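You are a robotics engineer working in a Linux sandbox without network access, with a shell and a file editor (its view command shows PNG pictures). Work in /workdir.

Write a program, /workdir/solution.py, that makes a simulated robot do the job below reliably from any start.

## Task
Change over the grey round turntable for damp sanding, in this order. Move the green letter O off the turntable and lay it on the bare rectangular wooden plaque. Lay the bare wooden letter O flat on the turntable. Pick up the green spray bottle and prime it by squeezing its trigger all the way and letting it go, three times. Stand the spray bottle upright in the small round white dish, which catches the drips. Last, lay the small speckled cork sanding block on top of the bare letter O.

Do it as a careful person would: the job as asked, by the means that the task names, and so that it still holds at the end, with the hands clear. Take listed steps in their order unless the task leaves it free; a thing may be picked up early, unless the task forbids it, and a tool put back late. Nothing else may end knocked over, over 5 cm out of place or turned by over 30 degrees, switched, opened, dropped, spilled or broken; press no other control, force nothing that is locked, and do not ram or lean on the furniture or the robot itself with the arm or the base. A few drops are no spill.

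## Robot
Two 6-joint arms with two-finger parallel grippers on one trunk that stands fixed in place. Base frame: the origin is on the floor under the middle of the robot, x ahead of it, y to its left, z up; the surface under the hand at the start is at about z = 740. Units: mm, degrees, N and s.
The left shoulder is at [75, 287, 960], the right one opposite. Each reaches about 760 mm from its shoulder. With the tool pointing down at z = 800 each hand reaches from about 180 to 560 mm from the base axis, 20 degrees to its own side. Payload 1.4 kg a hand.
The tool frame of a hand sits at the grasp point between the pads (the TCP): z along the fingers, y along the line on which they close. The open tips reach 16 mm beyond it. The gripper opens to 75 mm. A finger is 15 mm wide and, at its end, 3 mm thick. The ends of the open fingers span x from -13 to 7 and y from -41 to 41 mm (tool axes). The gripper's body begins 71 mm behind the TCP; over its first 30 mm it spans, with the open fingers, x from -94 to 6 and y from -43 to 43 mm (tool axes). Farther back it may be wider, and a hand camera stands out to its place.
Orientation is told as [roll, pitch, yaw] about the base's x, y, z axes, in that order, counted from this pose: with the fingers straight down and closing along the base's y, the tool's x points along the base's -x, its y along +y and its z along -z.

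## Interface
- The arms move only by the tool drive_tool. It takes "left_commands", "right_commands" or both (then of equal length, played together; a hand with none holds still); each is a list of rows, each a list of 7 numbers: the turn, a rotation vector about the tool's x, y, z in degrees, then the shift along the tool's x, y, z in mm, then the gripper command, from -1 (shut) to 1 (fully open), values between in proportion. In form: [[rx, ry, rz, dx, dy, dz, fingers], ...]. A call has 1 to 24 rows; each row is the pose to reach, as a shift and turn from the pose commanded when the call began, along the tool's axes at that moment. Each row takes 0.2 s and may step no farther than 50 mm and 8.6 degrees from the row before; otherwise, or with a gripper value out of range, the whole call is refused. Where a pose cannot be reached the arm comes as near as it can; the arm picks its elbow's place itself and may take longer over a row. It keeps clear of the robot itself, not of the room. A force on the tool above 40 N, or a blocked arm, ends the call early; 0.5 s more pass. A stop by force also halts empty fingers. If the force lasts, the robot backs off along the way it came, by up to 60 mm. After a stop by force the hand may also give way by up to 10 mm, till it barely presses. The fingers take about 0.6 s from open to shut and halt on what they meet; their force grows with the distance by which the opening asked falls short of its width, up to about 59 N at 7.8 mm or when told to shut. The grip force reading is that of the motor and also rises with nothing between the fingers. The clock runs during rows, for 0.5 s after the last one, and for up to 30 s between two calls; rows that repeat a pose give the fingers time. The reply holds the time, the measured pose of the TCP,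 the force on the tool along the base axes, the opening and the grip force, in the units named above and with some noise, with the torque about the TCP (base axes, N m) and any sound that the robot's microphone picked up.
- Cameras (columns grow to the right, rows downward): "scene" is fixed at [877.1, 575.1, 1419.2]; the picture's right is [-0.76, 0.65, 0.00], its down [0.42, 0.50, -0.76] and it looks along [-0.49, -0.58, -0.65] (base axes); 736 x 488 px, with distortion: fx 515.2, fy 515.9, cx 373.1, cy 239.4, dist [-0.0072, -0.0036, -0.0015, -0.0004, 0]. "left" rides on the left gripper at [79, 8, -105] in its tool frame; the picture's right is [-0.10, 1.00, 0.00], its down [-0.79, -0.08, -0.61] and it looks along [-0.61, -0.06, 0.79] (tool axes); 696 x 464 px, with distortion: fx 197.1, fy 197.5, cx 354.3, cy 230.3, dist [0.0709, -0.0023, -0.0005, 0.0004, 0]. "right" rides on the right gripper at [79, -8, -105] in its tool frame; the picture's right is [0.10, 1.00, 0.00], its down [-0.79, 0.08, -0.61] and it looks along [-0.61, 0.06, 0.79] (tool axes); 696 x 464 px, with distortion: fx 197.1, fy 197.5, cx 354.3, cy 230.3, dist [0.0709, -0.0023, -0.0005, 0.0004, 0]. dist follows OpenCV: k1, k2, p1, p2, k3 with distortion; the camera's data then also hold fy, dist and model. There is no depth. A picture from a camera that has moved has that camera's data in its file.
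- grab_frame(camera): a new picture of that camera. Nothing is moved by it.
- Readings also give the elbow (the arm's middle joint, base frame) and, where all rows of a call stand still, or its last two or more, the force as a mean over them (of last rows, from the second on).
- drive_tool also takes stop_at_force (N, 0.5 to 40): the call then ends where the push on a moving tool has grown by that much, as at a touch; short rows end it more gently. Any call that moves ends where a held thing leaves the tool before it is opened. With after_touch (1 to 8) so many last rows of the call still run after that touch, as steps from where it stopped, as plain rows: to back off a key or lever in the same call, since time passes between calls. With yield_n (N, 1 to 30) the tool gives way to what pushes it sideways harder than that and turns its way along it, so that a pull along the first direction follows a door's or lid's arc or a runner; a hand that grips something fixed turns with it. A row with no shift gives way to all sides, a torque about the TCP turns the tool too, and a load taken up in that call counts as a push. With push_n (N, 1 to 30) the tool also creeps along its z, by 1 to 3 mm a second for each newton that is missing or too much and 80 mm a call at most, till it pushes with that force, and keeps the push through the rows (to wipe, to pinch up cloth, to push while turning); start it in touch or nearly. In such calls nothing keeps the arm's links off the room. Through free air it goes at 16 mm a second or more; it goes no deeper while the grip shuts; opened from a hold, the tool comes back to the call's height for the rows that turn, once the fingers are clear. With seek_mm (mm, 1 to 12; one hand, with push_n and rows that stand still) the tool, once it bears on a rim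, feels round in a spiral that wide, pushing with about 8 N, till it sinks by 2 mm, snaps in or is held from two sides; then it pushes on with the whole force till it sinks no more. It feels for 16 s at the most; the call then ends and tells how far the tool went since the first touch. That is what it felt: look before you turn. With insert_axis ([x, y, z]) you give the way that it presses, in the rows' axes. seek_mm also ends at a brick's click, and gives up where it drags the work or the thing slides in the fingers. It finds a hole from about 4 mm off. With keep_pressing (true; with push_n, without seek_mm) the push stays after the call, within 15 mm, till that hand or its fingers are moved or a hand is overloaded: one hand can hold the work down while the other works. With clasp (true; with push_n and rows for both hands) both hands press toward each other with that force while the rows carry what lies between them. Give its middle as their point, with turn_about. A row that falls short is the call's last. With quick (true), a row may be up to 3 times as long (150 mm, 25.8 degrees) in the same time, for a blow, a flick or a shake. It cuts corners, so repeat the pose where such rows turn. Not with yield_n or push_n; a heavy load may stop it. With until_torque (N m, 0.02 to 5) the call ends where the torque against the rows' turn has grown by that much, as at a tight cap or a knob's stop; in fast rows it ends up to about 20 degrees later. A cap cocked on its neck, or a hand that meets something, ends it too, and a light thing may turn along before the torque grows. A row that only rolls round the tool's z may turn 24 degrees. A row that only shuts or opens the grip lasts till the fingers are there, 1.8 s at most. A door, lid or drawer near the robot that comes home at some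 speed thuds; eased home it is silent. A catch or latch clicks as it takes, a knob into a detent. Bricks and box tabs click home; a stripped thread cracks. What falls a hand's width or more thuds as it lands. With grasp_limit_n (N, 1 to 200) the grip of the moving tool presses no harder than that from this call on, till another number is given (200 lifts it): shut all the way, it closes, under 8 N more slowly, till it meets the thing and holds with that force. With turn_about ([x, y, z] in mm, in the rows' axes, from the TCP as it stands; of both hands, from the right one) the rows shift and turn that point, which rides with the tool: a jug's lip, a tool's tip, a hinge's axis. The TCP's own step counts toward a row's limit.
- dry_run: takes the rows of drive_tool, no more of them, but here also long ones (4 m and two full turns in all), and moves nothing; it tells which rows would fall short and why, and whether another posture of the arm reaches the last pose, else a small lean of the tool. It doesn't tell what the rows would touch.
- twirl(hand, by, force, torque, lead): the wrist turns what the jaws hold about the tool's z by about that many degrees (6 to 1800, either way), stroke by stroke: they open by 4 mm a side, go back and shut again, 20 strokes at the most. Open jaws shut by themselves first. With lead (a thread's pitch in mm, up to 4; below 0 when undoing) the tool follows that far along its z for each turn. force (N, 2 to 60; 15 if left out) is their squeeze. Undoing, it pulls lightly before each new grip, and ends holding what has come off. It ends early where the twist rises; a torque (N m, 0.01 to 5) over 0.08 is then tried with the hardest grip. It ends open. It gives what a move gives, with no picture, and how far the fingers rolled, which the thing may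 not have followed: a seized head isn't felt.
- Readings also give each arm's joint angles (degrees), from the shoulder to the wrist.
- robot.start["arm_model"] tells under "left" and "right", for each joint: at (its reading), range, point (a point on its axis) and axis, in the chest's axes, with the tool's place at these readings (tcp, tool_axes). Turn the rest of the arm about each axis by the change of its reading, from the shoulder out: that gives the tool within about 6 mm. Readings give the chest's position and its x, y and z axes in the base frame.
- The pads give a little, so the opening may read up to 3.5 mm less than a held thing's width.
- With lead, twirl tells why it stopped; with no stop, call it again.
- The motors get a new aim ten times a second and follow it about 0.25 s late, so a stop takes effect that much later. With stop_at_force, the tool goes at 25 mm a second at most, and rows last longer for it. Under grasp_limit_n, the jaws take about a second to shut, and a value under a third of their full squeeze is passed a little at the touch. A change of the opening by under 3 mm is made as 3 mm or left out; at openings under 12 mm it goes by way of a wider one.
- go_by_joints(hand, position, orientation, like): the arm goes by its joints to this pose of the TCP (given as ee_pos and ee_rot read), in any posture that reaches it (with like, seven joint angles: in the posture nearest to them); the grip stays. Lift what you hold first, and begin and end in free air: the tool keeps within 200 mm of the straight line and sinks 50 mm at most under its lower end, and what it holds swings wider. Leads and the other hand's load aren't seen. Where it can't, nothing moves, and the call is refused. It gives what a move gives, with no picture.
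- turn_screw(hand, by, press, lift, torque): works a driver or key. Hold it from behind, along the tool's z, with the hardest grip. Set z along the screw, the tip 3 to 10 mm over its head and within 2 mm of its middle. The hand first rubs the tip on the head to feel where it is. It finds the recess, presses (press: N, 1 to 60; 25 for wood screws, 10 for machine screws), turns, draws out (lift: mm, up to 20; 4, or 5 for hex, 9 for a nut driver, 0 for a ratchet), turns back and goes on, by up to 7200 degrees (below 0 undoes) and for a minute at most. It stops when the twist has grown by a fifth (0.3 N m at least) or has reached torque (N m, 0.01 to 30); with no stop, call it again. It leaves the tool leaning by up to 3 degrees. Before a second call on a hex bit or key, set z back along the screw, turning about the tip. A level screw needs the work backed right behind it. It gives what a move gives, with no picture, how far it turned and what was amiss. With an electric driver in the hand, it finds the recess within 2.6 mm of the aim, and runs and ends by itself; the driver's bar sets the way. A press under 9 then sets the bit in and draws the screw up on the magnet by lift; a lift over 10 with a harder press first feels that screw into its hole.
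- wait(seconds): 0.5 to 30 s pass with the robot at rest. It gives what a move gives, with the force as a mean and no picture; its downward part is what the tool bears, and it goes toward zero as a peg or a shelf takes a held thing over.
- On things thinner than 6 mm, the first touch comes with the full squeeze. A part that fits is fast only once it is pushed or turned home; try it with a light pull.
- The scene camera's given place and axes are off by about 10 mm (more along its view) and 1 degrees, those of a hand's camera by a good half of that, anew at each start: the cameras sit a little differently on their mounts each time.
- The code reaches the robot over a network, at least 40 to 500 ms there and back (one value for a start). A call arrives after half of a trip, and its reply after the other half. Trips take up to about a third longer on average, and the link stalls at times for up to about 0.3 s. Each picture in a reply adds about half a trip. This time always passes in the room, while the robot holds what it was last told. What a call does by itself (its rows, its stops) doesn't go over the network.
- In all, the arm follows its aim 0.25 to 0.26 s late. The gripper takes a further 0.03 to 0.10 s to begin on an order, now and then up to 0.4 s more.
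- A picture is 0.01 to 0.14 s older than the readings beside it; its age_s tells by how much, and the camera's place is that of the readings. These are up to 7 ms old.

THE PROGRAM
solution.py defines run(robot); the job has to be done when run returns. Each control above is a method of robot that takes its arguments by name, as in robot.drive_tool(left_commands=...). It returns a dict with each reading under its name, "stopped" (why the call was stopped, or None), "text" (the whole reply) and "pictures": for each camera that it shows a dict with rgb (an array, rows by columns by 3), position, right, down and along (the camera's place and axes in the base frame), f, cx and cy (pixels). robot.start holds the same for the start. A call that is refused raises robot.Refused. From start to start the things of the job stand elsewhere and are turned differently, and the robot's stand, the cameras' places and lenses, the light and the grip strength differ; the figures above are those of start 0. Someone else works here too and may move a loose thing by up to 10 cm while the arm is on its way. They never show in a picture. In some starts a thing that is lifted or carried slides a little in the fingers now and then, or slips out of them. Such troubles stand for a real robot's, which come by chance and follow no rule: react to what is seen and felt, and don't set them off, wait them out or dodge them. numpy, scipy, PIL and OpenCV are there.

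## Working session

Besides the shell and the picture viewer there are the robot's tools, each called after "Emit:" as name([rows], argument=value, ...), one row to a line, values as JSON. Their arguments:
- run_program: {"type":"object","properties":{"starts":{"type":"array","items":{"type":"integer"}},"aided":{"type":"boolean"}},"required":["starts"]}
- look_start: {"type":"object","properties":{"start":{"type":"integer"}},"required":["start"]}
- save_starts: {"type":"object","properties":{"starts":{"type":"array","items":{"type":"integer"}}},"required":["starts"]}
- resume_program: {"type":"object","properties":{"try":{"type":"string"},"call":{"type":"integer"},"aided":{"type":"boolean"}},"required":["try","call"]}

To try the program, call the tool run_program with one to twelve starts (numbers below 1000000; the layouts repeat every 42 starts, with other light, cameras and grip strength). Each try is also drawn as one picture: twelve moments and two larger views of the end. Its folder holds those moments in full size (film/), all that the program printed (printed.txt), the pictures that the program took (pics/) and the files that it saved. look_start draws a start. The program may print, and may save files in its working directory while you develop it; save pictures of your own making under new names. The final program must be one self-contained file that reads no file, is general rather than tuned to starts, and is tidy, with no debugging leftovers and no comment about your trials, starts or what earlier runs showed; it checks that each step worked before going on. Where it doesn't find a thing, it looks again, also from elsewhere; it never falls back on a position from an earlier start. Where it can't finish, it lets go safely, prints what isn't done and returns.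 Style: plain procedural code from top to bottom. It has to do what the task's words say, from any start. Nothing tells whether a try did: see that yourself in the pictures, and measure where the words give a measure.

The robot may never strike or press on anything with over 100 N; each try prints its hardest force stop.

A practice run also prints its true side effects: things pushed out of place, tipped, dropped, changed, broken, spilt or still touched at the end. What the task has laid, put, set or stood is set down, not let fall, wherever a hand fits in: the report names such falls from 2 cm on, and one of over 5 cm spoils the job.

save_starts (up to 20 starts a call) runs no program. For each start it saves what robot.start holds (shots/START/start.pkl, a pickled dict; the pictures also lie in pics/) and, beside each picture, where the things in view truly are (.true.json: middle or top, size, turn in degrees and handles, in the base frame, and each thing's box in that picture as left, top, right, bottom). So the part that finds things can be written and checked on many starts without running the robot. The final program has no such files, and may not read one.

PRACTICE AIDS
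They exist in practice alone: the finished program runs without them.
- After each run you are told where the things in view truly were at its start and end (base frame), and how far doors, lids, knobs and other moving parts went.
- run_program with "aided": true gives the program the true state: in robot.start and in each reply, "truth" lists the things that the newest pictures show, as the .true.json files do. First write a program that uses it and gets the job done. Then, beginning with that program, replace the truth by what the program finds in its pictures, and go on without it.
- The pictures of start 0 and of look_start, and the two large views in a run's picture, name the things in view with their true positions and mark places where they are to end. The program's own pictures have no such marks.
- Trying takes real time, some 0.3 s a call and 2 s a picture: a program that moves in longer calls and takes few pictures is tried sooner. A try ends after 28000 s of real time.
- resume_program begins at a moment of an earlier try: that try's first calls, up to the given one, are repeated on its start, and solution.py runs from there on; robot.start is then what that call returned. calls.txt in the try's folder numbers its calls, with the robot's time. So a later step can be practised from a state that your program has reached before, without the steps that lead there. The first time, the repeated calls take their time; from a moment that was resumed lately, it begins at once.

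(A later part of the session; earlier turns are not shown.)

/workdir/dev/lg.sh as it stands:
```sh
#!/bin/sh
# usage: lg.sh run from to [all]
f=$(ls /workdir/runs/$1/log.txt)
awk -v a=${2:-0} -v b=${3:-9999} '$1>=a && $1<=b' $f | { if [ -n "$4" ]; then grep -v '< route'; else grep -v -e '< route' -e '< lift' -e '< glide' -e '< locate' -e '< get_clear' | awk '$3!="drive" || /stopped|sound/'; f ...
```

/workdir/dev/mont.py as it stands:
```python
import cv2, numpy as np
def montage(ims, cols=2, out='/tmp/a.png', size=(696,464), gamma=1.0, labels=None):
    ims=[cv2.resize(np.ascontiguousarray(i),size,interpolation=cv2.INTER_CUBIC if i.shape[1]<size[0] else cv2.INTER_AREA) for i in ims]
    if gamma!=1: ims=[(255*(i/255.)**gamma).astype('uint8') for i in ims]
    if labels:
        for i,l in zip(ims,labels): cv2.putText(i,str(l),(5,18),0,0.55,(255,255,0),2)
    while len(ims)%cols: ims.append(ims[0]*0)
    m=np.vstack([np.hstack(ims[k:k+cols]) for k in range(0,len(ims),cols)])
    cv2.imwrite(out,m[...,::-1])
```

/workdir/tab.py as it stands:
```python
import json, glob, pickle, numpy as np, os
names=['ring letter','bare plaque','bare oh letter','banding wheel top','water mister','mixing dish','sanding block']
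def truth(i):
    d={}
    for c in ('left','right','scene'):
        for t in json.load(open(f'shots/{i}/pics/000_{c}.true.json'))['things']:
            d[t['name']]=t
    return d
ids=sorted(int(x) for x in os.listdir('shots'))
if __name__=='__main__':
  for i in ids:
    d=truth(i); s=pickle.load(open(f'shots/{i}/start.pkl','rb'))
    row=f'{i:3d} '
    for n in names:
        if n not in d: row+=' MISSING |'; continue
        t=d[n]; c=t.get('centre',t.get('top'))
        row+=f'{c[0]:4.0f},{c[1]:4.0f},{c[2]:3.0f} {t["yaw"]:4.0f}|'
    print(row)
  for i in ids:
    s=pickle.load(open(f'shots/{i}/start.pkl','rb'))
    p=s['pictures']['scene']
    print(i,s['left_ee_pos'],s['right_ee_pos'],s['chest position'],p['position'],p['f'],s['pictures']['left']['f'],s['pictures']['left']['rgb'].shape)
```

```bash
cd /workdir; cat src/e_motion.py src/f_job.py
```

```text
# ---------------------------------------------------------------- moving

HIGH = TABLE + 275  # above every thing of the job
FRICTION = np.array([[0, 0.05, 0.42, 0.4, 0.3, 0.22],  # degrees by which each joint trails its command,
                     [0.4, 1.3, 0, 0, 0, 0]])  # and so many more for each metre of reach
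LONGEST_LAG = 42  # an arm that ends its rows much farther than this from its command counts as blocked
SOFTNESS = np.array([0.72, 0.72, 0.72, 5.7, 5.7, 5.7])  # degrees for each N m
WEIGHTS = {"green O": (2, 15), "bare O": (2, 15), "bottle": (5.4, 70), "block": (0.5, 15)}  # N, and the middle's height


def read_pose(reply, hand):
    return pose(reply[hand + "_ee_pos"], turn("xyz", reply[hand + "_ee_rot"]) @ DOWN)


def note(world, reply):
    for hand in SIDE:
        world["angles"][hand] = backward(hand, read_pose(reply, hand))[0]
        world["width"][hand] = reply[hand + "_width"]


def after_move(world, hand, aim, reply):
    """Notes what a move has done, and raises if it was stopped or lost its load."""
    note(world, reply)
    world["aim"][hand] = read_pose(reply, hand) if reply["stopped"] else aim
    world["parked"].discard(hand)
    check_hold(world)
    if reply["stopped"]:
        raise RuntimeError(f"the {hand} arm {reply['stopped']}")


def check_hold(world):
    """Raises if a thing has left the hand that held it."""
    for hand in SIDE:
        name = held(world, hand)
        if name and world["width"][hand] < WIDTHS[name] - 8:
            count_as_put_down(world, name)
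            raise RuntimeError(f"the {name} slipped out of the {hand} hand")


def count_as_put_down(world, name, T=None):
    if T is None:
        T = thing_pose(world, name)
        T = level(T, ground(world["belief"], name, T[None, :3, 3])[0])
    world["belief"] = with_thing(world["belief"], name, T, RESTING)
    world["credit"][name] = 0


def drive(world, hand, corners):
    """Commands a hand along straight lines through some poses."""
    aims = [world["aim"][hand]]
    for corner in corners:
        step = untwist(inv(aims[-1]) @ corner)
        count = 1 + int(max(norm(step[:3]) / 35, norm(step[3:]) / 6))
        aims += list(aims[-1] @ twist(np.outer(np.arange(1, count + 1) / count, step)))
    for first in range(1, len(aims), 24):
        batch = np.array(aims[first:first + 24])
        rows = [[*step[3:], *step[:3], world["opening"][hand] / 37.5 - 1]
                for step in untwist(inv(aims[first - 1]) @ batch).tolist()]
        after_move(world, hand, batch[-1], world["robot"].drive_tool(**{hand + "_commands": rows}))


def step_to(world, hand, aim):
    """Commands a pose close by in the base frame, and not from the last command as rows do."""
    orientation = Rotation.from_matrix(aim[:3, :3] @ DOWN).as_euler("xyz", degrees=True)
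    after_move(world, hand, aim, world["robot"].go_by_joints(
        hand=hand, position=aim[:3, 3].tolist(), orientation=orientation.tolist(),
        like=np.insert(backward(hand, aim)[0], 2, 0).tolist()))


def set_fingers(world, hand, opening):
    if opening != world["opening"][hand]:
        world["opening"][hand] = opening
        drive(world, hand, [world["aim"][hand]] * 2)


def sag(world, hand, angles):
    """By how much the joints' commands have to lead to bear what the hand holds."""
    name = held(world, hand)
    if not name:
        return 0 * angles
    weight, height = WEIGHTS[name]
    tools = forward(hand, angles[..., None, :] + np.vstack([np.zeros(6), np.degrees(0.001) * np.eye(6)]))[0]
    heights = apply(tools @ world["belief"]["place"][name], height * UP[None])[..., 0, 2]
    return weight * SOFTNESS * (heights[..., 1:] - heights[..., :1])


def commands(world, hand, path, bearing=1):
    """The poses to command so that the soft joints follow a path of readings against load and friction.

    A joint that goes on the way it came keeps the lead that it has now, so that new tries close in.
    """
    now = world["angles"][hand]
    lead = backward(hand, world["aim"][hand])[0] - now - sag(world, hand, now)
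    friction = FRICTION[0] + FRICTION[1] * norm(world["aim"][hand][:2, 3] - [60, 300 * SIDE[hand]]) / 1000
    least, most = np.clip(lead, -friction - 1, -friction), np.clip(lead, friction, friction + 1)
    aims = path + bearing * sag(world, hand, path)
    for k, step in enumerate(np.diff([now, *path], axis=0)):
        lead = np.clip(lead + 10 * step, least, most)
        aims[k] += lead
    return forward(hand, np.clip(aims, JOINT_LOW + 0.5, JOINT_HIGH - 0.5))[0]


def follow(world, hand, path):
    """Takes an arm along a path of readings: in one go, or step by step where its load makes it lag far."""
    aims = commands(world, hand, path)
    if apart(aims, forward(hand, path)[0])[0].max() < LONGEST_LAG:
        drive(world, hand, aims)
    else:
        for angles in path:
            step_to(world, hand, commands(world, hand, angles[None])[0])


def glide(world, hand, T, stride=8, easing=False):
    """Takes a tool straight to a true pose near by. With easing it hands its load over to what lies beneath."""
    now = tool_pose(world, hand)
    step = untwist(inv(now) @ T)
    count = 1 + int(max(norm(step[:3]), 3 * norm(step[3:])) / stride)
    shares = np.arange(1, count + 1)[:, None] / count
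    path = readings_for(world["belief"], hand, now @ twist(shares * step))[0]
    if easing:
        drive(world, hand, commands(world, hand, path, 1 - shares))
    else:
        follow(world, hand, path)


def feel(world, hand, T):
    """Takes a tool slowly to a pose among things, and returns how far off it stays."""
    miss = np.inf
    for _ in range(3):
        glide(world, hand, T, 4)
        miss, before = apart(tool_pose(world, hand), T)[0], miss
        if miss < 3 or miss > before - 1.5:
            break
    return miss


def path_cost(world, hand, poses):
    """For paths of read poses, what each pose costs in reach and clearance, and its smallest gap."""
    belief, name = world["belief"], held(world, hand)
    angles, stretch = backward(hand, poses)
    margin = np.minimum(stretch, np.minimum(angles - JOINT_LOW, JOINT_HIGH - angles).min(-1))
    solids = obstacles(world) + other_arm(world, hand)
    known, other, wanted = arm_gaps(world, hand, angles, world["width"][hand], solids)
    gaps, wanted = np.minimum(known, other), np.minimum(wanted + 22, 45)
    if name:
        load = apply(true_arm(belief, hand, angles)[0] @ belief["place"][name], LOADS[name])
        gap = np.minimum(np.minimum(distance(solids, load, 40), load[..., 2] - TABLE), clutter_gap(world, load))
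        gaps, wanted = np.concatenate([gaps, gap.min(-1, keepdims=True)], -1), np.r_[wanted, 35]
    cost = (4 * np.maximum(0, 1 - gaps / wanted) ** 2 + np.maximum(0, -gaps)).max(-1) + 2 * np.maximum(0, 1 - margin)
    cost[..., 1:] += np.maximum(0, np.abs(np.diff(angles, axis=-2)).max(-1) - 15)
    return cost, np.minimum(gaps.min(-1), margin + 5)


def route(world, hand, goal):
    """A path of readings up to a goal: the joints' own way, bent round whatever is in it."""
    start = world["angles"][hand]
    ends = forward(hand, np.array([start, goal]))[0]
    shares = np.linspace(0, 1, int(np.clip(max(np.abs(goal - start).max() / 3.5, apart(*ends)[0] / 16), 9, 48)))
    direct = forward(hand, start + np.outer(shares, goal - start))[0]
    if held(world, hand):
        upward = unit(ends[0, 2, :3] + np.outer(shares, ends[1, 2, :3] - ends[0, 2, :3]))
        leaning = np.einsum("nij,nj->ni", direct[:, :3, :3], upward)
        righting = np.cross(leaning, UP) / np.sinc(np.arccos(np.clip(leaning[:, 2:], -0.99, 1)) / np.pi)
        direct[:, :3, :3] = Rotation.from_rotvec(righting).as_matrix() @ direct[:, :3, :3]
    knots = [0, 0.14, 0.38, 0.62, 0.86, 1]
    hats = np.array([np.interp(shares, knots, np.eye(6)[k]) for k in range(1, 5)]).T
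    arches = np.array([0.6, 1, 1, 0.6])[:, None] * (np.outer([0, 30, 60, 110, 170, 240], UP)[:, None])
    bends, spread = arches, np.full((4, 3), 20 + 0.1 * apart(*ends)[0])
    for _ in range(12):
        paths = pose(hats @ bends) @ direct
        cost, gaps = path_cost(world, hand, paths)
        length = norm(np.diff(paths[..., :3, 3], axis=1), axis=-1).sum(1)
        dip = np.maximum(0, ends[:, 2, 3].min() - 10 - paths[..., 2, 3]).sum(1)
        order = np.argsort(cost.sum(1) + length / 100 + dip / 20)
        best, gap = paths[order[0]], gaps[order[0]]
        if cost[order[0]].max() < 0.3 + cost[order[0], [0, -1]].max() and cost[order[0]].mean() < 0.3:
            break
        elite = bends[order[:8]]
        spread = 0.6 * spread + 0.4 * elite.std(0) if len(bends) > 8 else spread
        noise = world["dice"].standard_normal((2, 100, 4, 3))
        bends = np.concatenate([elite, elite[0] + 0.7 * spread * (noise[0] + noise[1, :, :1])])
    if gap.min() < min(2, gap[0] - 3, gap[-1] - 3):
        raise RuntimeError(f"no clear path for the {hand} arm")
    return backward(hand, best[1:])[0]


def renew_aim(world, hand):
    """Commands the pose that a hand has: rows count from the last command, which a stop leaves in doubt."""
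    angles = world["angles"][hand]
    try:
        step_to(world, hand, forward(hand, np.clip(angles + sag(world, hand, angles), JOINT_LOW + 0.5, JOINT_HIGH - 0.5))[0])
    except world["robot"].Refused as refusal:
        print("Going on from the last command:", refusal)


def travel(world, hand, T):
    """Takes a tool through free air to a true pose."""
    for _ in range(3):
        renew_aim(world, hand)
        follow(world, hand, route(world, hand, readings_for(world["belief"], hand, T)[0]))
        if apart(tool_pose(world, hand), T)[0] < 20:
            return
    raise RuntimeError(f"the {hand} hand did not arrive")


def lift(world, hand, height):
    """Raises a hand, first sideways if something is in the way above it or its load."""
    asides = np.array([np.zeros(3)] + [far * turn("z", heading)[:, 0] for far in (12, 25, 45) for heading in range(0, 360, 30)])
    rises = np.r_[8, 12, 14, 16, np.linspace(20, max(height, 20), 5)]
    shifts = asides[:, None] * np.clip((np.arange(9) - 1) / 2, 0, 1)[:, None] + np.outer(rises, UP)
    paths = pose(shifts) @ forward(hand, world["angles"][hand])[0]
    best = paths[(path_cost(world, hand, paths)[0].sum(1) + norm(asides, axis=1) / 4).argmin()]
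    follow(world, hand, backward(hand, best)[0])


def park(world, hand):
    """Folds an idle arm up at its own side, where it hides least from the scene camera."""
    if hand in world["parked"] or held(world, hand):
        return
    belief = world["belief"]
    swings = np.arange(-20, 121, 10)
    headings = SIDE[hand] * swings
    poses = pointing([60, 300 * SIDE[hand], HIGH + 35] + 270 * turn("z", headings)[..., 0], headings, 20)
    cost = posture_cost(world, hand, poses, 75, obstacles(world), 0 * UP) + np.abs(swings - 50) / 30
    eye = camera_pose(world["views"][0], belief)[:3, 3]
    points = np.concatenate([apply(T, LOADS[name][::6]) for name, T in obstacles(world)[1:]])
    for k, angles in enumerate(readings_for(belief, hand, poses)[0]):
        cost[k] += 30 * hidden(arm_solids(belief, hand, angles, 75), points, eye).mean()
    travel(world, hand, poses[cost.argmin()])
    world["parked"].add(hand)


# ---------------------------------------------------------------- looking

SPOTS = FIELD[::10, ::10].reshape(-1, 3) + (TABLE + 20) * UP


def take_picture(world, camera):
    return prepare(world, camera, world["robot"].grab_frame(camera=camera)["pictures"][camera])


def look(world, camera, wanted=(), anywhere=False):
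    return study(world, take_picture(world, camera), wanted, anywhere)


def nearness(places, radius):
    """For each spot of the table, how near it is to one of some poses, from 0 to 1."""
    return np.max([np.exp(-0.5 * (norm(SPOTS[:, :2] - T[:2, 3], axis=1) / radius) ** 2) for T in places], 0)


def best_view(world, hand, spots, interest, flank):
    """The high pose from which a hand's camera sees most of interest: its worth, and how well it sees each spot.

    A flank is a direction across which the camera is to look.
    """
    bearing, far, height, askew, tilt = world["dice"].uniform([-120, 200, 0, -50, 0], [120, 640, 50, 50, 55], (1500, 5)).T
    places = [60, 300 * SIDE[hand], HIGH] + far[:, None] * turn("z", bearing)[..., 0] + np.outer(height, UP)
    poses = pointing(places, bearing + askew, tilt)
    for way in (-15, HOVER):
        poses = poses[posture_cost(world, hand, poses, 75, obstacles(world) + other_arm(world, hand), way * UP) < 0.5]
    cameras = poses @ world["mount"][hand]
    local = apply(inv(cameras), spots)
    across, down = (local[..., k] / np.maximum(local[..., 2], 1) for k in (0, 1))
    shown = (ramp(np.abs(across), 1.4, 1) * ramp(down, -1.05, -0.85) * ramp(norm(local, axis=-1), 750, 300)
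             * ramp(down - 0.5 * ramp(np.abs(across), 0.4, 1.1), 0, -0.2)
             * (1 - (unit(spots - cameras[:, None, :3, 3]) @ flank) ** 2))
    solids = obstacles(world, *(name for name in THINGS if name != "bottle")) + other_arm(world, hand)
    options = [(0, hand, None, None)]
    for k in np.argsort(-shown @ interest)[:25]:
        clear = shown[k] * ~hidden(solids, spots, cameras[k, :3, 3])
        options.append((clear @ interest, hand, poses[k], clear))
    return max(options, key=lambda option: option[0])


def go_and_see(world, hands, interest):
    """Brings a free hand to the best view of the table. Returns its picture and how well that shows each spot."""
    _, hand, T, shown = max((best_view(world, hand, SPOTS, interest, 0 * UP) for hand in hands), key=lambda option: option[0])
    if T is None:
        raise RuntimeError("no place to look from")
    travel(world, hand, T)
    set_fingers(world, hand, 75)
    return take_picture(world, hand), shown


def watch_bottle(world, hand):
    """Brings the free hand to where its camera sees the bottle's broad side and the dish below it, if it can."""
    bottle = thing_pose(world, "bottle")
    spots = np.vstack([apply(bottle, LOADS["bottle"][::2]), apply(thing_pose(world, "dish"), LOADS["dish"])])
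    worth, _, T, _ = best_view(world, hand, spots, np.full(len(spots), 1 / len(spots)), bottle[:3, 0])
    if worth > 0.05:
        travel(world, hand, T)


def calibrate(world, hand):
    """Finds how a hand's camera sits, from a picture of the fingers against the room. Returns that view."""
    if tool_pose(world, hand)[2, 3] < HIGH - 45:
        set_fingers(world, hand, 20)
    lift(world, hand, HIGH - tool_pose(world, hand)[2, 3])
    for heading in SIDE[hand] * np.array([5, 30, -15]):
        travel(world, hand, pointing([60, 300 * SIDE[hand], HIGH + 130] + 450 * turn("z", heading)[:, 0], heading, 72))
        set_fingers(world, hand, 75)
        view = take_picture(world, hand)
        belief, marks = fit(world["belief"], view, FINGERS)
        if min(marks.get(name, (0, 0))[0] for name in FINGERS) > 0.25:
            world["belief"] = belief
            return view
    raise RuntimeError(f"the {hand} camera does not show the fingers")
< truncated lines 310-341 >
...]["place"], first_belief()
    for view in finger_views:
        study(world, view)
    for name, T in places.items():
        world["belief"] = with_thing(world["belief"], name, T, RESTING)
    for view in views:
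        study(world, view)
    missing = [name for name in THINGS if name not in places]
    if missing:
        raise RuntimeError("did not find the " + " nor the ".join(missing))
    chart_clutter(world)


def lost(world, name):
    return world["credit"][name] < LIKELY * SURE[name]


def locate(world, *names):
    """Makes sure of where things are: by the scene camera, else from ever new places."""
    def missing():
        return [name for name in names if lost(world, name)]

    look(world, "scene", names)
    hands = [hand for hand in SIDE if not held(world, hand)]
    unseen = np.ones(len(SPOTS))
    for count in range(6):
        if not missing():
            return
        interest = nearness([thing_pose(world, name) for name in missing()], 70 + 50 * count)
        view, shown = go_and_see(world, hands, interest * unseen)
        unseen *= 1 - 0.7 * shown
        study(world, view, missing(), count > 1)
        if missing() and count % 2:
            for hand in hands:
                park(world, hand)
            look(world, "scene", missing(), count > 1)
    if missing():
        raise RuntimeError("lost sight of the " + " and the ".join(missing()))


# ---------------------------------------------------------------- taking and laying

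STROKES = 3
PULLED = 43, 54  # the opening across the collar and a trigger that is pulled all the way


def home_in(world, hand, target, way, tolerance, names, cameras):
    """Brings a tool in line with target(), which each picture makes surer, and a short way before it."""
    for count in range(6):
        glide(world, hand, pose(way) @ target())
        for camera in cameras * (count % 2 == 0):
            look(world, camera, names)
        T, now = target(), tool_pose(world, hand)
        miss = norm(np.cross(T[:3, 3] - now[:3, 3], unit(way)))
        if miss < tolerance * (1 + 0.2 * count) and apart(T, now)[1] < 2 + 0.4 * count:
            return
        if miss > 35:
            break
    raise RuntimeError(f"the {hand} hand did not come in line with the {names[-1]}")


def pick(world, hand, name, grasp):
    """Grips a thing and lifts it. The hand comes from above, or along its fingers to see more of a tall thing."""
    park(world, OTHER[hand])
    planned = thing_pose(world, name)
    way = -1.3 * (planned @ grasp)[:3, 2]
    if name != "bottle" or posture_cost(world, hand, planned @ grasp, 75, obstacles(world, name), HOVER * way) > 12:
        way = UP
    travel(world, hand, pose(HOVER * way) @ planned @ grasp)
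    set_fingers(world, hand, OPENINGS[name])
    if name not in look(world, hand, [name]):
        look(world, "scene", [name])
    if lost(world, name) or np.max(apart(planned, thing_pose(world, name))) > 16:
        raise RuntimeError(f"the {name} is not where it was")
    world["failed grasps"][name].append(grasp)
    home_in(world, hand, lambda: thing_pose(world, name) @ grasp, 35 * way, 3, [name], [hand])
    world["touched"].add(name)
    if feel(world, hand, thing_pose(world, name) @ grasp) > 7:
        raise RuntimeError(f"the fingers did not get down round the {name}")
    set_fingers(world, hand, 0)
    if not -7 < world["width"][hand] - WIDTHS[name] < 12:
        set_fingers(world, hand, OPENINGS[name])
        raise RuntimeError(f"the fingers missed the {name}")
    hold = inv(tool_pose(world, hand)) @ thing_pose(world, name)
    world["belief"] = with_thing(world["belief"], name, hold, GRIPPED, hand)
    lift(world, hand, HOVER - 10)
    world["failed grasps"][name].pop()
    look(world, "scene" if name == "bottle" else hand, [name])


def best_end(world, hand, name, ends, inertia):
    """Of some poses for a held thing, the one that suits the way it is held, or None.

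    Where reach is short it may come down a little aslant, and pivots level between the pads.
    """
    grasp, now = inv(world["belief"]["place"][name]), thing_pose(world, name)
    change = norm(ends[0][:, :2, 3] - now[:2, 3], axis=1) + 2 * apart(ends[0], now)[1]
    slants = np.array([0, -3, 3] if name == "bottle" else [0, -4, 4, -8, 8])
    poses = ends[0] @ twist(np.outer(slants, [0, 0, 0, *grasp[:3, 1]]))[:, None]
    cost = laying_cost(world, hand, name, grasp[None, None], (poses[:, None], ends[1]))[:, 0]
    cost = cost + inertia * change + np.abs(slants)[:, None]
    return poses.reshape(-1, 4, 4)[cost.argmin()] if np.isfinite(cost.min(initial=np.inf)) else None


def set_down(world, hand, name, ends, target=None):
    """Lays a held thing in one of the poses that ends() gives. Returns False if none is in reach."""
    names = [name, target] if target else [name]
    cameras = ["scene", OTHER[hand]] if target == "dish" else ["scene" if name == "bottle" else hand]

    def base():
        return thing_pose(world, target) if target else np.eye(4)

    for count in range(4):
        end = best_end(world, hand, name, ends(), 0.03 if count else 0.002)
        if end is None:
            return False
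        if count and np.max(apart(raised(end, HOVER), thing_pose(world, name))) < 22:
            break
        park(world, OTHER[hand])
        travel(world, hand, raised(end, HOVER) @ inv(world["belief"]["place"][name]))
        look(world, cameras[0], names)
        locate(world, *names[1:])
    if target == "dish":
        watch_bottle(world, OTHER[hand])
    end = inv(base()) @ end

    def tool_goal():
        return base() @ end @ inv(world["belief"]["place"][name])

    for height, tolerance in {"dish": [(33, 2.5), (11, 1.5)], "plaque": [(45, 2.5)]}.get(target, [(33, 4)]):
        home_in(world, hand, tool_goal, height * UP, tolerance, names, cameras)
    if feel(world, hand, raised(tool_goal(), 3)) < (6 if target == "dish" else 14):
        glide(world, hand, raised(tool_goal(), -13), 3, easing=True)
    if target == "dish":
        look(world, OTHER[hand], names)
    floor = (base() @ end)[2, 3]
    if apply(thing_pose(world, name), LOADS[name])[:, 2].min() > floor + (4 if target == "dish" else 7):
        raise RuntimeError(f"the {name} met something before it was down")
    if thing_pose(world, name)[2, 3] < floor - 9:
        raise RuntimeError(f"the {name} found no rest")
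    let_go(world, hand, level(thing_pose(world, name), floor))
    return True


def let_go(world, hand, T=None):
    """Takes the strain out of the arm, so that it does not spring, then opens the fingers and rises."""
    name = held(world, hand)
    count_as_put_down(world, name, T)
    drive(world, hand, [forward(hand, world["angles"][hand])[0]] * 2)
    set_fingers(world, hand, min(75, world["width"][hand] + (40 if name == "bottle" else 20)))
    glide(world, hand, raised(tool_pose(world, hand), HOVER))
    look(world, hand, [name])


def put_aside(world, hand, name, spot=None):
    """Sets a held thing on a free spot: the one given, else the nearest."""
    def ends():
        poses, cost = free_spots(world, name)
        return poses, cost + np.max(apart(poses, thing_pose(world, name) if spot is None else spot), 0) / 10

    if not set_down(world, hand, name, ends):
        raise RuntimeError(f"no free spot for the {name}")


def put_down_all(world, but=None):
    for hand in SIDE:
        if held(world, hand) not in (None, but):
            put_aside(world, hand, held(world, hand))


def take(world, name, onward_cost):
    """Picks a thing up in a way that suits its next use, after shifting it if need be. Returns the hand."""
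    for _ in range(3):
        _, hand, grasp, spot = plan(world, name, onward_cost)
        if hand is None:
            break
        pick(world, hand, name, grasp)
        if spot is None:
            return hand
        put_aside(world, hand, name, spot)
        locate(world, name)
    raise RuntimeError(f"no grasp of the {name} will do")


def stand_bottle_aside(world):
    locate(world, "bottle")
    spots = spots_out_of_the_way(world)
    hand = take(world, "bottle", cheapest_laying(world, "bottle", spots))
    put_aside(world, hand, "bottle", best_end(world, hand, "bottle", spots, 0.002))
    locate(world, "bottle")


def rests_on(world, name, target):
    if world["belief"]["holder"][name]:
        return False
    T = inv(thing_pose(world, target)) @ thing_pose(world, name)
    room = {"plaque": (55, 44), "turntable": (55, 55), "dish": (12, 12), "bare O": (28, 35)}[target]
    return T[2, 2] > 0.985 and abs(T[2, 3] - TOPS[target]) < 7 and (np.abs(T[:2, 3]) < room).all()


def bring(world, name, target):
    hand = world["belief"]["holder"][name]
    put_down_all(world, name)
    if not hand:
        locate(world, target, name)
        if rests_on(world, name, target):
            return
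        if "bottle" not in world["touched"] and bottle_in_the_way(world, name, target):
            stand_bottle_aside(world)
        hand = take(world, name, cheapest_laying(world, name, goals(world, name, target, 10)))
    if not set_down(world, hand, name, lambda: goals(world, name, target, 5), target):
        put_aside(world, hand, name)
        raise RuntimeError(f"the {name} has to be held in another way")
    locate(world, target, name)
    if not rests_on(world, name, target):
        raise RuntimeError(f"the {name} did not stay on the {target}")


# ---------------------------------------------------------------- priming

def squeeze_trigger(world, hand):
    """Pulls the trigger and lets it go. Tells whether it went all the way and came back."""
    widths = []
    for opening in (0, 75):
        world["opening"][hand] = opening
        drive(world, hand, [world["aim"][hand]] * 6)
        widths.append(world["width"][hand])
    return PULLED[0] < widths[0] < PULLED[1] and widths[1] > 70


def prime(world):
    holder = world["belief"]["holder"]["bottle"]
    if not holder:
        locate(world, "dish", "bottle")
        standing = cheapest_laying(world, "bottle", goals(world, "bottle", "dish", 10))
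        holder = take(world, "bottle", lambda arm, grasps: (priming_options(world, arm, grasps)[0]
                                                            + np.minimum(standing(arm, grasps), REGRASP + 2)))
    hand, grasp = OTHER[holder], inv(world["belief"]["place"]["bottle"])
    cost, place, squeeze = (column[0] for column in priming_options(world, holder, grasp[None]))
    if not np.isfinite(cost):
        put_aside(world, holder, "bottle")
        raise RuntimeError("the bottle has to be held in another way")
    park(world, hand)
    travel(world, holder, place @ grasp)
    look(world, "scene", ["bottle"])

    def tool_goal():
        return thing_pose(world, "bottle") @ squeeze

    set_fingers(world, hand, 75)
    travel(world, hand, tool_goal() @ pose([0, 0, -RUN_IN]))
    look(world, hand, ["bottle"])
    try:
        home_in(world, hand, tool_goal, -42 * tool_goal()[:3, 2], 2.5, ["bottle"], [hand])
        if feel(world, hand, tool_goal()) > 7:
            raise RuntimeError("the fingers did not get round the trigger")
        while world["strokes"] < STROKES:
            if not squeeze_trigger(world, hand):
                raise RuntimeError("the trigger was not pulled all the way")
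            world["strokes"] += 1
    finally:
        set_fingers(world, hand, 75)
        glide(world, hand, tool_pose(world, hand) @ pose([0, 0, -RUN_IN]))
    look(world, hand, ["bottle"])


# ---------------------------------------------------------------- the job

def get_clear(world):
    """After trouble: fingers let go of what they grip by mistake, and a hand that is low among the things comes up."""
    for hand in SIDE:
        name = held(world, hand)
        points = apply(thing_pose(world, name), LOADS[name]) if name else apply(tool_pose(world, hand), OPEN_HAND)
        if not name and world["width"][hand] > world["opening"][hand] + 5:
            set_fingers(world, hand, min(75, world["width"][hand] + 24))
        if min(distance(obstacles(world), points).min(), points[:, 2].min() - TABLE) < 20:
            lift(world, hand, 45)


def persist(world, tries, step, *arguments):
    """Tries a step until it works, and tells whether it did."""
    for count in range(tries):
        try:
            if count:
                get_clear(world)
            step(world, *arguments)
            return True
        except (RuntimeError, world["robot"].Refused) as trouble:
            print("Trouble:", trouble)
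    return False


def rest(world):
    """Sets down whatever is held, where it is if nothing else works, and takes both hands clear."""
    persist(world, 2, put_down_all)
    for hand in SIDE:
        name = held(world, hand)
        if name:
            T = thing_pose(world, name)
            feel(world, hand, raised(tool_pose(world, hand), ground(world["belief"], name, T[None, :3, 3])[0] - T[2, 3]))
            glide(world, hand, raised(tool_pose(world, hand), -13), 3, easing=True)
            let_go(world, hand)
        park(world, hand)


def check_all(world):
    """With the hands out of the way, sees that everything is still in its place, and puts it back if not."""
    rest(world)
    for name, target in PLACES.items():
        bring(world, name, target)


def first_world(robot):
    aims = {hand: read_pose(robot.start, hand) for hand in SIDE}
    pictures = robot.start["pictures"]
    world = {"robot": robot, "belief": first_belief(), "angles": {}, "width": {}, "aim": aims,
             "opening": dict.fromkeys(SIDE, 75), "parked": set(), "touched": set(), "strokes": 0,
             "mount": {hand: inv(aims[hand]) @ picture_pose(pictures[hand]) for hand in SIDE},
             "credit": dict.fromkeys(THINGS, 0), "witnesses": {name: set() for name in THINGS},
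             "failed grasps": {name: [] for name in THINGS}, "dice": np.random.default_rng(0),
             "clutter gap": np.zeros(FIELD.shape[:2]), "outside": np.zeros(FIELD.shape[:2])}
    note(world, robot.start)
    world["views"] = [prepare(world, camera, pictures[camera]) for camera in ("scene", *SIDE)]
    world["last angles"] = dict(world["angles"])
    return world


PLACES = {"green O": "plaque", "bare O": "turntable", "bottle": "dish", "block": "bare O"}
STEPS = [("find the things", survey),
         ("lay the green O on the plaque", bring, "green O", "plaque"),
         ("lay the bare O on the turntable", bring, "bare O", "turntable"),
         ("prime the bottle", prime),
         ("stand the bottle in the dish", bring, "bottle", "dish"),
         ("lay the block on the bare O", bring, "block", "bare O"),
         ("check that all of it holds", check_all)]


def run(robot):
    world = first_world(robot)
    todo = list(STEPS)
    while todo and persist(world, 7, *todo[0][1:]):
        todo.pop(0)
    persist(world, 3, rest)
    print("Not done: " + "; ".join(step[0] for step in todo) if todo else "The turntable is changed over.")
```

```bash
cd /workdir; ls runs | tail -12; ls runs/017_start29 runs/017_start29/film; W=150 dev/lg.sh 017_start29 0 120 | head -90
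```

```text
012_start3
012_start4
013_start4
014_start4
015_start4
016_start4
017_start0
017_start14
017_start19
017_start29
017_start34
017_start4
runs/017_start29:
calls.txt
film
film.png
log.txt
pics
printed.txt
snaps.pkl
solution.py

runs/017_start29/film:
00_0s.png
01_53s.png
02_81s.png
03_112s.png
04_153s.png
05_170s.png
06_184s.png
07_210s.png
08_237s.png
09_250s.png
10_264s.png
11_286s.png
 0 0.0 look#0 scene tur gre bot bar dis pla blo | tur gre bot bar dis pla blo | (4,-1,0) 11.2s
 3 19.5 < travel [left] [508.3 339.2 1145. ] h5 t72 miss [-0.9 0.6 -0.7]
 4 19.5 < calibrate [left] [6.8 -3.7 -1.3 0.1 0.4 0.1] [3.3 8.6]
 7 28.0 < travel [right] [508.3 -339.2 1145. ] h-5 t72 miss [0.4 -0.3 -0.8]
 8 28.0 < calibrate [right] [3.1 1. 3.7 0.1 0.2 0. ] [3.9 8. ]
 8 28.0 look#1 left tur gre bot bar dis pla blo | tur gre bot bar dis pla blo | (3,0,0) tur(5,-5,0)
 8 28.0 look#2 right tur gre pla? | tur gre bot bar dis blo | (4,2,0) tur(6,-6,-0)
 10 40.7 < travel [left] [365. 219.3 1018.1] h-45 t35 miss [-1. 1. 0.8]
 11 40.7 look#3 left tur gre pla | tur gre bot bar dis pla blo | (3,1,0) tur(6,-6,-0)
 13 48.7 < travel [right] [479.1 -268. 1015.3] h10 t30 miss [-0.4 0.6 -1.2]
 14 48.7 look#4 right tur pla | tur gre bot dis pla blo | (4,1,0) tur(4,2,-0)
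 16 53.2 < travel [right] [380.8 -155.8 1027.7] h46 t28 miss [-0.2 -1.2 -0.1]
 17 53.2 look#5 right tur | tur gre bot bar dis pla blo | (3,1,0) tur(4,1,0)
 19 59.5 < travel [left] [233.6 506.8 1050. ] h50 t20 miss [0.5 -0.8 -1. ]
 20 59.5 look#6 scene tur | tur gre bot bar dis pla blo | (4,1,0) tur(4,0,1)
 22 65.8 < travel [left] [476.3 317.8 1017.4] h41 t37 miss [-1.1 0.6 -0.9]
 23 65.8 look#7 left tur? | dis | (4,2,0) tur(4,0,1)
 25 73.3 < travel [right] [233.6 -506.8 1050. ] h-50 t20 miss [-0.7 1.5 -1.6]
 26 73.3 look#8 scene tur | tur gre bot bar dis pla blo | (4,2,0)
 29 81.9 < travel [left] [269.1 -56. 1018.1] h-35 t35 miss [-0.3 -0.3 -0.7]
 30 81.9 look#9 left tur | tur gre bot bar pla blo | (3,0,-0) dis(-2,2,-0) tur(8,-3,1)
 31 81.9 look#10 scene tur | tur gre bot bar dis pla blo | (3,2,-0) bar(-0,-3,1)
 34 92.4 < travel [left] [277.1 398.1 1027.1] h2 t35 miss [-0.1 -0.2 0.7]
 35 92.4 look#11 left tur | tur gre bot dis pla blo | (2,1,-0) bar(-0,-3,2)
 36 92.4 look#12 scene | tur gre bot bar dis pla blo | (2,1,-0) bar(-0,-3,2)
 36 92.4 look#13 left | |
 36 92.4 look#14 right | |
 36 92.4 look#15 scene | tur gre bot bar dis pla blo | (2,0,0)
 36 92.4 look#16 left | tur gre bot bar dis pla blo | (2,1,-0)
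 36 92.4 look#17 right | tur gre bot bar dis blo | (3,2,-0)
 36 92.4 look#18 left | tur gre bot bar dis pla blo | (2,1,-0)
 36 92.4 look#19 right | tur gre bot dis pla blo | (2,2,-0)
 36 92.4 look#20 right | tur gre bot bar dis pla blo | (2,1,-0)
 36 92.4 look#21 scene | tur gre bot bar dis pla blo | (2,1,-0)
 36 92.4 look#22 left | dis | (2,2,-0) bar(-1,-3,2)
 36 92.4 look#23 scene | tur gre bot bar dis pla blo | (2,2,-0) bar(-1,-3,2)
 36 92.4 look#24 left | tur gre bot bar pla blo | (2,1,-0) bar(-0,-3,2)
 36 92.4 look#25 scene | tur gre bot bar dis pla blo | (2,1,-0) bar(-0,-3,2)
 36 92.4 look#26 left | tur gre bot dis pla blo | (2,1,-0) bar(-0,-3,3)
 36 92.4 look#27 scene | tur gre bot bar dis pla blo | (2,1,-0) bar(-0,-3,3)
 37 92.4 look#28 scene pla gre | tur gre bot bar dis pla blo | (2,1,-0) bar(-0,-3,3)
 37 92.4 < plan [green O] cost 43.1 left [570.7 -152.5 825.5] h-69 t64 spot [607.7 -146. 798.9]
 37 92.4 < plan [green O] cost 19.8 left [570.7 -152.5 825.5] h-69 t64 spot False
 38 92.4 look#29 scene bot | tur gre bot bar dis pla blo | (2,1,-0) bar(-0,-3,3)
 38 92.4 < plan [bottle] cost 1.1 left [598.3 66. 953. ] h-39 t49 spot False
 40 111.8 < travel [left] [552.2 103.3 1003.7] h-39 t49 miss [-1.3 1.2 0.8]
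 42 113.1 look#30 left bot | tur gre bot pla | (2,1,-0) bar(-0,-3,3)
 44 116.3 look#31 left bot | tur gre bot pla | (2,1,-0) bar(-1,-3,3)
 44 116.3 < home_in [left] miss [0.2 0.2 -2. ] 0.5deg
 56 131.1 look#32 scene bot | tur gre bot bar dis pla blo | (2,1,-0) bar(-0,-3,3) bot(2,3,4 t1/1)
 56 131.1 < pick [left, bottle]
 78 152.9 < travel [left] [486.7 408. 1013.9] h-29 t51 miss [0.2 0.6 0.4]
 79 152.9 look#33 scene bot | tur gre bot bar dis pla blo | (2,1,-0) bar(-0,-3,3) bot(1,2,4 t1/1)
 80 152.9 look#34 scene | tur gre bot bar dis pla blo | (2,1,-0) bar(-0,-3,3) bot(1,2,4 t1/1)
 82 155.9 look#35 scene bot | tur gre bot bar dis pla blo | (2,1,-0) bar(-0,-3,3) bot(0,1,4 t0/0)
 82 155.9 < home_in [left] miss [-1.8 0.5 -2.3] 0.3deg
 84 160.6 !! set_down RuntimeError(the bottle found no rest)
 87 166.8 < travel [left] [453.5 401.4 1014. ] h-29 t50 miss [2. 1.1 1.3]
 88 166.8 look#36 scene bot | tur gre bot bar dis pla blo | (2,1,-0) bar(-0,-3,3) bot(0,1,4 t1/0)
 89 166.8 look#37 scene | tur gre bot bar dis pla blo | (2,1,-0) bar(-0,-3,3) bot(0,2,3 t1/1)
 91 169.8 look#38 scene bot | tur gre bot bar dis pla blo | (2,1,-0) bar(-0,-3,3) bot(0,2,3 t1/0)
 91 169.8 < home_in [left] miss [-0.8 -0.5 -2.3] 0.1deg
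 93 174.6 !! set_down RuntimeError(the bottle found no rest)
 96 181.0 < travel [left] [423.4 398.9 1014.1] h-29 t50 miss [2.5 2.1 1. ]
 97 181.0 look#39 scene bot | tur gre bot bar dis pla blo | (2,1,-0) bar(-0,-3,3) bot(0,2,5 t1/1)
 98 181.0 look#40 scene | tur gre bot bar dis pla blo | (2,1,-0) bar(-0,-3,3) bot(0,2,5 t1/1)
100 184.1 look#41 scene bot | tur gre bot bar dis pla blo | (2,1,-0) bar(-1,-3,3) bot(1,2,5 t0/0)
100 184.1 < home_in [left] miss [-0.2 -0.7 -1.4] 0.3deg
102 189.1 !! set_down RuntimeError(the bottle found no rest)
105 195.5 < travel [left] [394.5 396.7 1013.3] h-29 t50 miss [0.9 0.3 -1.3]
106 195.5 look#42 scene bot | tur gre bot bar dis pla blo | (2,1,-0) bar(-1,-3,3) bot(1,1,5 t1/0)
107 195.5 look#43 scene | tur gre bot bar dis pla blo | (2,1,-0) bar(-1,-3,3) bot(0,1,5 t1/0)
109 198.5 look#44 scene bot | tur gre bot bar dis pla blo | (2,1,-0) bar(-1,-3,3) bot(1,2,5 t1/1)
109 198.5 < home_in [left] miss [1.3 0.1 1.4] 0.7deg
111 203.5 !! set_down RuntimeError(the bottle found no rest)
114 209.4 < travel [left] [365. 392.4 1013.7] h-30 t50 miss [1. 0.8 1.3]
115 209.4 look#45 scene bot | tur gre bot bar dis pla blo | (2,1,-0) bar(-1,-3,3) bot(1,1,6 t1/1)
116 209.4 look#46 scene | tur gre bot bar dis pla blo | (2,1,-0) bar(-1,-3,3) bot(1,1,6 t1/1)
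118 212.4 look#47 scene bot | tur gre bot bar dis pla blo | (2,1,-0) bar(-1,-3,3) bot(1,2,6 t1/0)
118 212.4 < home_in [left] miss [0.7 0.6 1.1] 0.2deg
120 217.4 !! set_down RuntimeError(the bottle found no rest)
```

View /workdir/runs/017_start29/film.png

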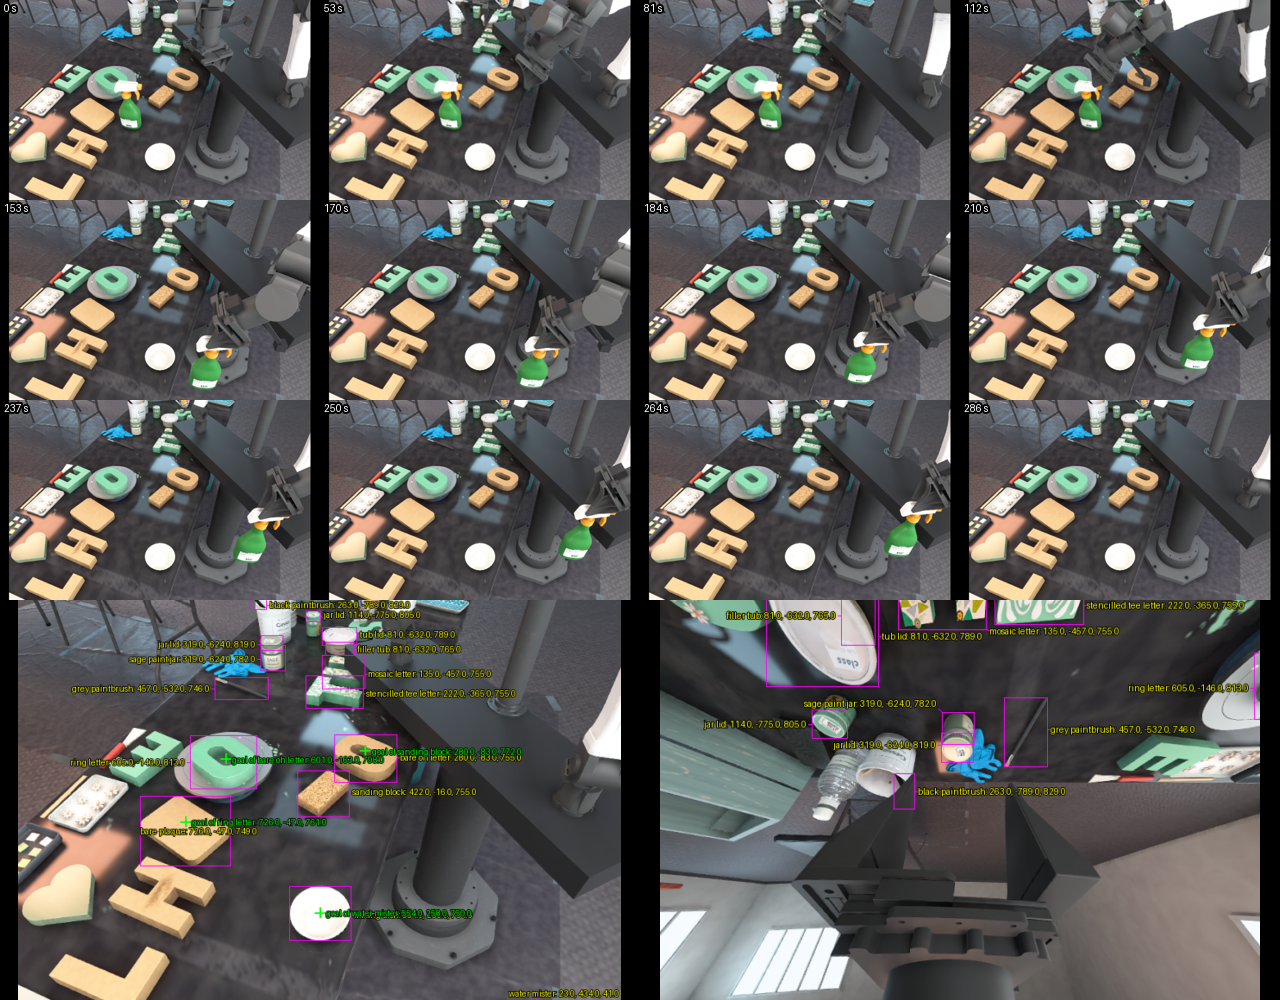

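```bash
cd /workdir; sed -n 308,344p src/e_motion.py; grep -n "def chart_clutter" -A48 src/c_vision.py; grep -n "FIELD\|CELL" src/c_vision.py | head; cat dev/top.py
```

```text
            return view
    raise RuntimeError(f"the {hand} camera does not show the fingers")


def survey(world):
    """Finds every thing with two cameras, and charts what else stands on the table."""
    views, unseen = world["views"], np.ones(len(SPOTS))

    def doubtful():
        return [name for name in THINGS if len(world["witnesses"][name]) < 2]

    def examine(view):
        views.append(view)
        study(world, view, doubtful(), True)

    study(world, views[0], doubtful(), True)
    finger_views = [calibrate(world, hand) for hand in SIDE]
    for view in views[1:3]:
        study(world, view, doubtful(), True)
    for count in range(10):
        if count >= 3 and not doubtful():
            break
        places = world["belief"]["place"]
        sure = [T for name, T in places.items() if name not in doubtful()] or [pose([450, 0, TABLE])]
        interest = nearness([*places.values(), *sure], 90)
        if count and doubtful():
            interest = 0.4 * nearness(sure, 300) + 4 * nearness([places.get(name, sure[0]) for name in doubtful()], 50)
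        view, shown = go_and_see(world, [list(SIDE)[count]] if count < 2 else SIDE, interest * unseen)
        unseen *= 1 - 0.85 * shown
        examine(view)
        if count >= 2:
            park(world, OTHER[view["camera"]])
            examine(take_picture(world, "scene"))
    places, world["belief"] = world["belief"]["place"], first_belief()
    for view in finger_views:
        study(world, view)
    for name, T in places.items():
371:def chart_clutter(world):
372-    """Maps where other things may stand, and how high: low among the job's things, tall far from them."""
373-    clutter = ~np.any([bare_table(world["belief"], view) for view in world["views"]], 0)
374-    area = np.zeros(clutter.shape, np.uint8)
375-    places = world["belief"]["place"]
376-    for name, T in places.items():
377-        clutter &= side_distance(SHAPES[name][0]["rows"], apply(inv(T), FIELD + (T[2, 3] + 27) * UP)) > 9
378-    cells = np.int32([(T[:2, 3] - FIELD[0, 0, :2])[::-1] / CELL for T in places.values()])
379-    cv2.fillConvexPoly(area, cv2.convexHull(cells), 1)
380-    world["clutter gap"] = signed_gap(cv2.morphologyEx(np.uint8(clutter), cv2.MORPH_OPEN, np.ones((3, 3))))
381-    world["outside"] = signed_gap(area)
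195:CELL, TILE = 5.0, 12
196:FIELD = pose([-120, -840, 0])[:3, 3] + CELL * np.moveaxis(np.mgrid[:18 * TILE, :28 * TILE, :1][..., 0], 0, -1)
210:    spots = FIELD + ground(belief, name, FIELD)[..., None] * UP
219:        allowed &= norm(FIELD[..., :2] - near[:2], axis=-1) < 170
245:    points = (FIELD[:45, :45] - FIELD[22, 22]).reshape(-1, 3) + body["high"][2] * UP
357:    points = FIELD + (TABLE + 16) * UP
368:    return CELL * (cv2.distanceTransform(1 - mask, cv2.DIST_L2, 5) - cv2.distanceTransform(mask, cv2.DIST_L2, 5) - 0.5)
377:        clutter &= side_distance(SHAPES[name][0]["rows"], apply(inv(T), FIELD + (T[2, 3] + 27) * UP)) > 9
378:    cells = np.int32([(T[:2, 3] - FIELD[0, 0, :2])[::-1] / CELL for T in places.values()])
import sys; sys.path.insert(0,'dev')
from load import *
def top(w,extra=()):
    g=w['clutter gap']; im=np.zeros(g.shape+(3,),np.uint8); im[g<0]=(90,90,90); im=cv2.resize(im,None,fx=3,fy=3,interpolation=cv2.INTER_NEAREST)
    px=lambda p:np.int32((p[...,[1,0]]-FIELD[0,0,[1,0]])/CELL*3+1)
    for (n,T),c in zip([(n,w['belief']['place'][n]) for n in THINGS if n in w['belief']['place']]+list(extra),[(200,200,255),(0,255,150),(0,160,0),(255,200,100),(255,255,255),(255,120,0),(200,100,50)]+[(255,0,255)]*9):
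        for pc in SHAPES[n][:1]+SHAPES[n][3:4]: cv2.polylines(im,[px(apply(T,skin(pc['rows'],4)[0][1]))],True,c,2)
    for s in (300,-300): cv2.circle(im,tuple(int(x) for x in px(np.array([60.,s,0]))),8,(255,0,0),-1)
    return im[60:640,230:830][::-1,::-1].copy()
if __name__=='__main__':
    L=sys.argv[1:]; montage([top(pickle.load(open(f'/tmp/w{i}.pkl','rb'))) for i in L],3,size=(600,580),labels=L)
```

```bash
cd /workdir; cat dev/load.py; sed -n 345,381p src/c_vision.py; cat dev/t8.py; python - <<'E'
import json
d=json.load(open('/workdir/shots/29/pics/000_scene.true.json'))
print(type(d)); 
t=d['things'] if isinstance(d,dict) else d
print([x['name'] for x in t]); print([k for k in d] if isinstance(d,dict) else '')
E
```

```text
import sys,pickle,time,glob,os; sys.path.insert(0,'dev'); sys.path.insert(0,'.')
exec(compile(''.join(open(f).read() for f in sorted(glob.glob('/workdir/src/[a-f]_*.py'))),'all','exec'))
from tab import truth, ids
from mont import montage
np.set_printoptions(precision=1,suppress=True,linewidth=200)
NAMES={'green O':'ring letter','bare O':'bare oh letter','plaque':'bare plaque','block':'sanding block','dish':'mixing dish','turntable':'banding wheel top','bottle':'water mister'}
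def true_poses(things):
    d={t['name']:t for t in things}; out={}
    for k,n in NAMES.items():
        if n not in d: continue
        t=d[n]; c=t.get('centre',t.get('top'))
        out[k]=pose([c[0],c[1],t['foot_top_z'][0] if 'foot_top_z' in t else 740],turn('z',t['yaw']))
    if 'bottle' in out: out['bottle']=out['bottle']@pose([8.7,0,0])
    return out
def rpose(r,hand): return pose(r[hand+'_ee_pos'],turn('xyz',r[hand+'_ee_rot'])@DOWN)
def mkworld(s):
    import types
    return first_world(types.SimpleNamespace(start=s))
def perr(name,T,U):
    d=T[:3,3]-U[:3,3]; a=untwist(inv(U)@T)[5]; p={'bottle':360}.get(name,180)
    return norm(d), 0 if name in('dish','turntable') else (a+p/2)%p-p/2
def draw(w,b,v,rgb,names,zoom=2):
    im=cv2.resize(rgb,None,fx=zoom,fy=zoom,interpolation=cv2.INTER_CUBIC)
    e=expected_edges(b,v,names)
    if e:
      for p,c in zip(e['pixel'],e['crease']): cv2.circle(im,tuple(int(x) for x in np.round(((p+.5)*zoom-.5)*16)),14,(0,0,255) if c else (255,0,0),-1,cv2.LINE_AA,4)
    return im
        if quality > LIKELY * SURE[name]:
            seen.append(name)
        if quality > SURE[name]:
            world["witnesses"][name].add(view["camera"])
        world["credit"][name] = credit
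    world["belief"] = belief
    return seen


def bare_table(belief, view):
    """The cells of the field that a picture shows as bare table."""
    camera = camera_pose(view, belief)
    points = FIELD + (TABLE + 16) * UP
    pixels = project(view, apply(inv(camera), points))
    free = in_frame(view, pixels) & (sample(view["colours"]["dark"], pixels) > 0.5)
    free &= norm(points - camera[:3, 3], axis=-1) < COARSEST * view["focal"][0]
    free[free] = ~hidden(all_solids(view, belief), points[free], camera[:3, 3])
    return free


def signed_gap(mask):
    """For each cell of the field, how far it lies outside a region."""
    mask = np.uint8(mask)
    return CELL * (cv2.distanceTransform(1 - mask, cv2.DIST_L2, 5) - cv2.distanceTransform(mask, cv2.DIST_L2, 5) - 0.5)


def chart_clutter(world):
    """Maps where other things may stand, and how high: low among the job's things, tall far from them."""
    clutter = ~np.any([bare_table(world["belief"], view) for view in world["views"]], 0)
    area = np.zeros(clutter.shape, np.uint8)
    places = world["belief"]["place"]
    for name, T in places.items():
        clutter &= side_distance(SHAPES[name][0]["rows"], apply(inv(T), FIELD + (T[2, 3] + 27) * UP)) > 9
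    cells = np.int32([(T[:2, 3] - FIELD[0, 0, :2])[::-1] / CELL for T in places.values()])
    cv2.fillConvexPoly(area, cv2.convexHull(cells), 1)
    world["clutter gap"] = signed_gap(cv2.morphologyEx(np.uint8(clutter), cv2.MORPH_OPEN, np.ones((3, 3))))
    world["outside"] = signed_gap(area)
import sys; sys.path.insert(0,'dev')
from load import *
def desc(T):
    z=T[:3,2]; return 't%.0f'%(np.degrees(np.arccos(-z[2])))
def bend(g): return '*' if abs(g[0,1])<0.99 else ''
def move(w,name,onward,ends):
    out=''
    for stage in range(3):
        c,hand,grasp,spot=plan(w,name,onward)
        if hand is None: return out+'NONE ',None,None
        out+=f'{c:.0f}{hand[0]}{bend(grasp) if "O" in name else ""}{desc(thing_pose(w,name)@grasp)} '
        if spot is None: break
        out+='@%.0f '%spot[2,3]; w['belief']=with_thing(w['belief'],name,spot,RESTING)
    if ends is not None:
        c=laying_cost(w,hand,name,grasp[None],ends)[0]
        if not np.isfinite(c.min()): return out+'NOLAY ',hand,grasp
        w['belief']=with_thing(w['belief'],name,ends[0][c.argmin()],RESTING)
    return out,hand,grasp
def job(i):
    w=pickle.load(open(f'/tmp/w{i}.pkl','rb')); out=f'{i:2d} '; t=time.time(); moved=False
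    for name,target in PLACES.items():
        if 'O' in name and not moved and bottle_in_the_way(w,name,target):
            sp=spots_out_of_the_way(w); moved=True; out+='ASIDE '+move(w,'bottle',cheapest_laying(w,'bottle',sp),sp)[0]+'%s '%thing_pose(w,'bottle')[:2,3].round().astype(int)
        ends=goals(w,name,target,10); on=cheapest_laying(w,name,ends)
        if name=='bottle':
            o,hand,g=move(w,name,lambda arm,gs: priming_options(w,arm,gs)[0]+np.minimum(on(arm,gs),REGRASP+2),None)
            out+=o
            if hand: out+='p%.0f '%priming_options(w,hand,g[None])[0][0]; c=laying_cost(w,hand,name,g[None],ends)[0]; out+='d%.0f '%c.min(); w['belief']=with_thing(w['belief'],name,ends[0][c.argmin()],RESTING)
        else: out+=move(w,name,on,ends)[0]
        if name=='green O':
            r=inv(thing_pose(w,target))@thing_pose(w,name); out+='>%.0f,%.0f a%.0f '%(*r[:2,3],abs(np.degrees(np.arctan2(r[1,0],r[0,0]))%180-90))
        out+='| '
    return out+'%.0fs'%(time.time()-t)
if __name__=='__main__':
    from multiprocessing import Pool
    for l in Pool(2).imap(job,[int(a) for a in sys.argv[1:] if a.isdigit()] or [i for i in ids if i<42]): print(l,flush=True)
<class 'dict'>
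['ring letter', 'bare plaque', 'bare oh letter', 'banding wheel top', 'water mister', 'small spray bottle trigger', 'mixing dish', 'sanding block', 'jar lid', 'stencilled tee letter', 'mosaic letter', 'sage paint jar', 'tub lid', 'grey paintbrush', 'filler tub', 'crumpled glove']
['time_s', 'things']
```

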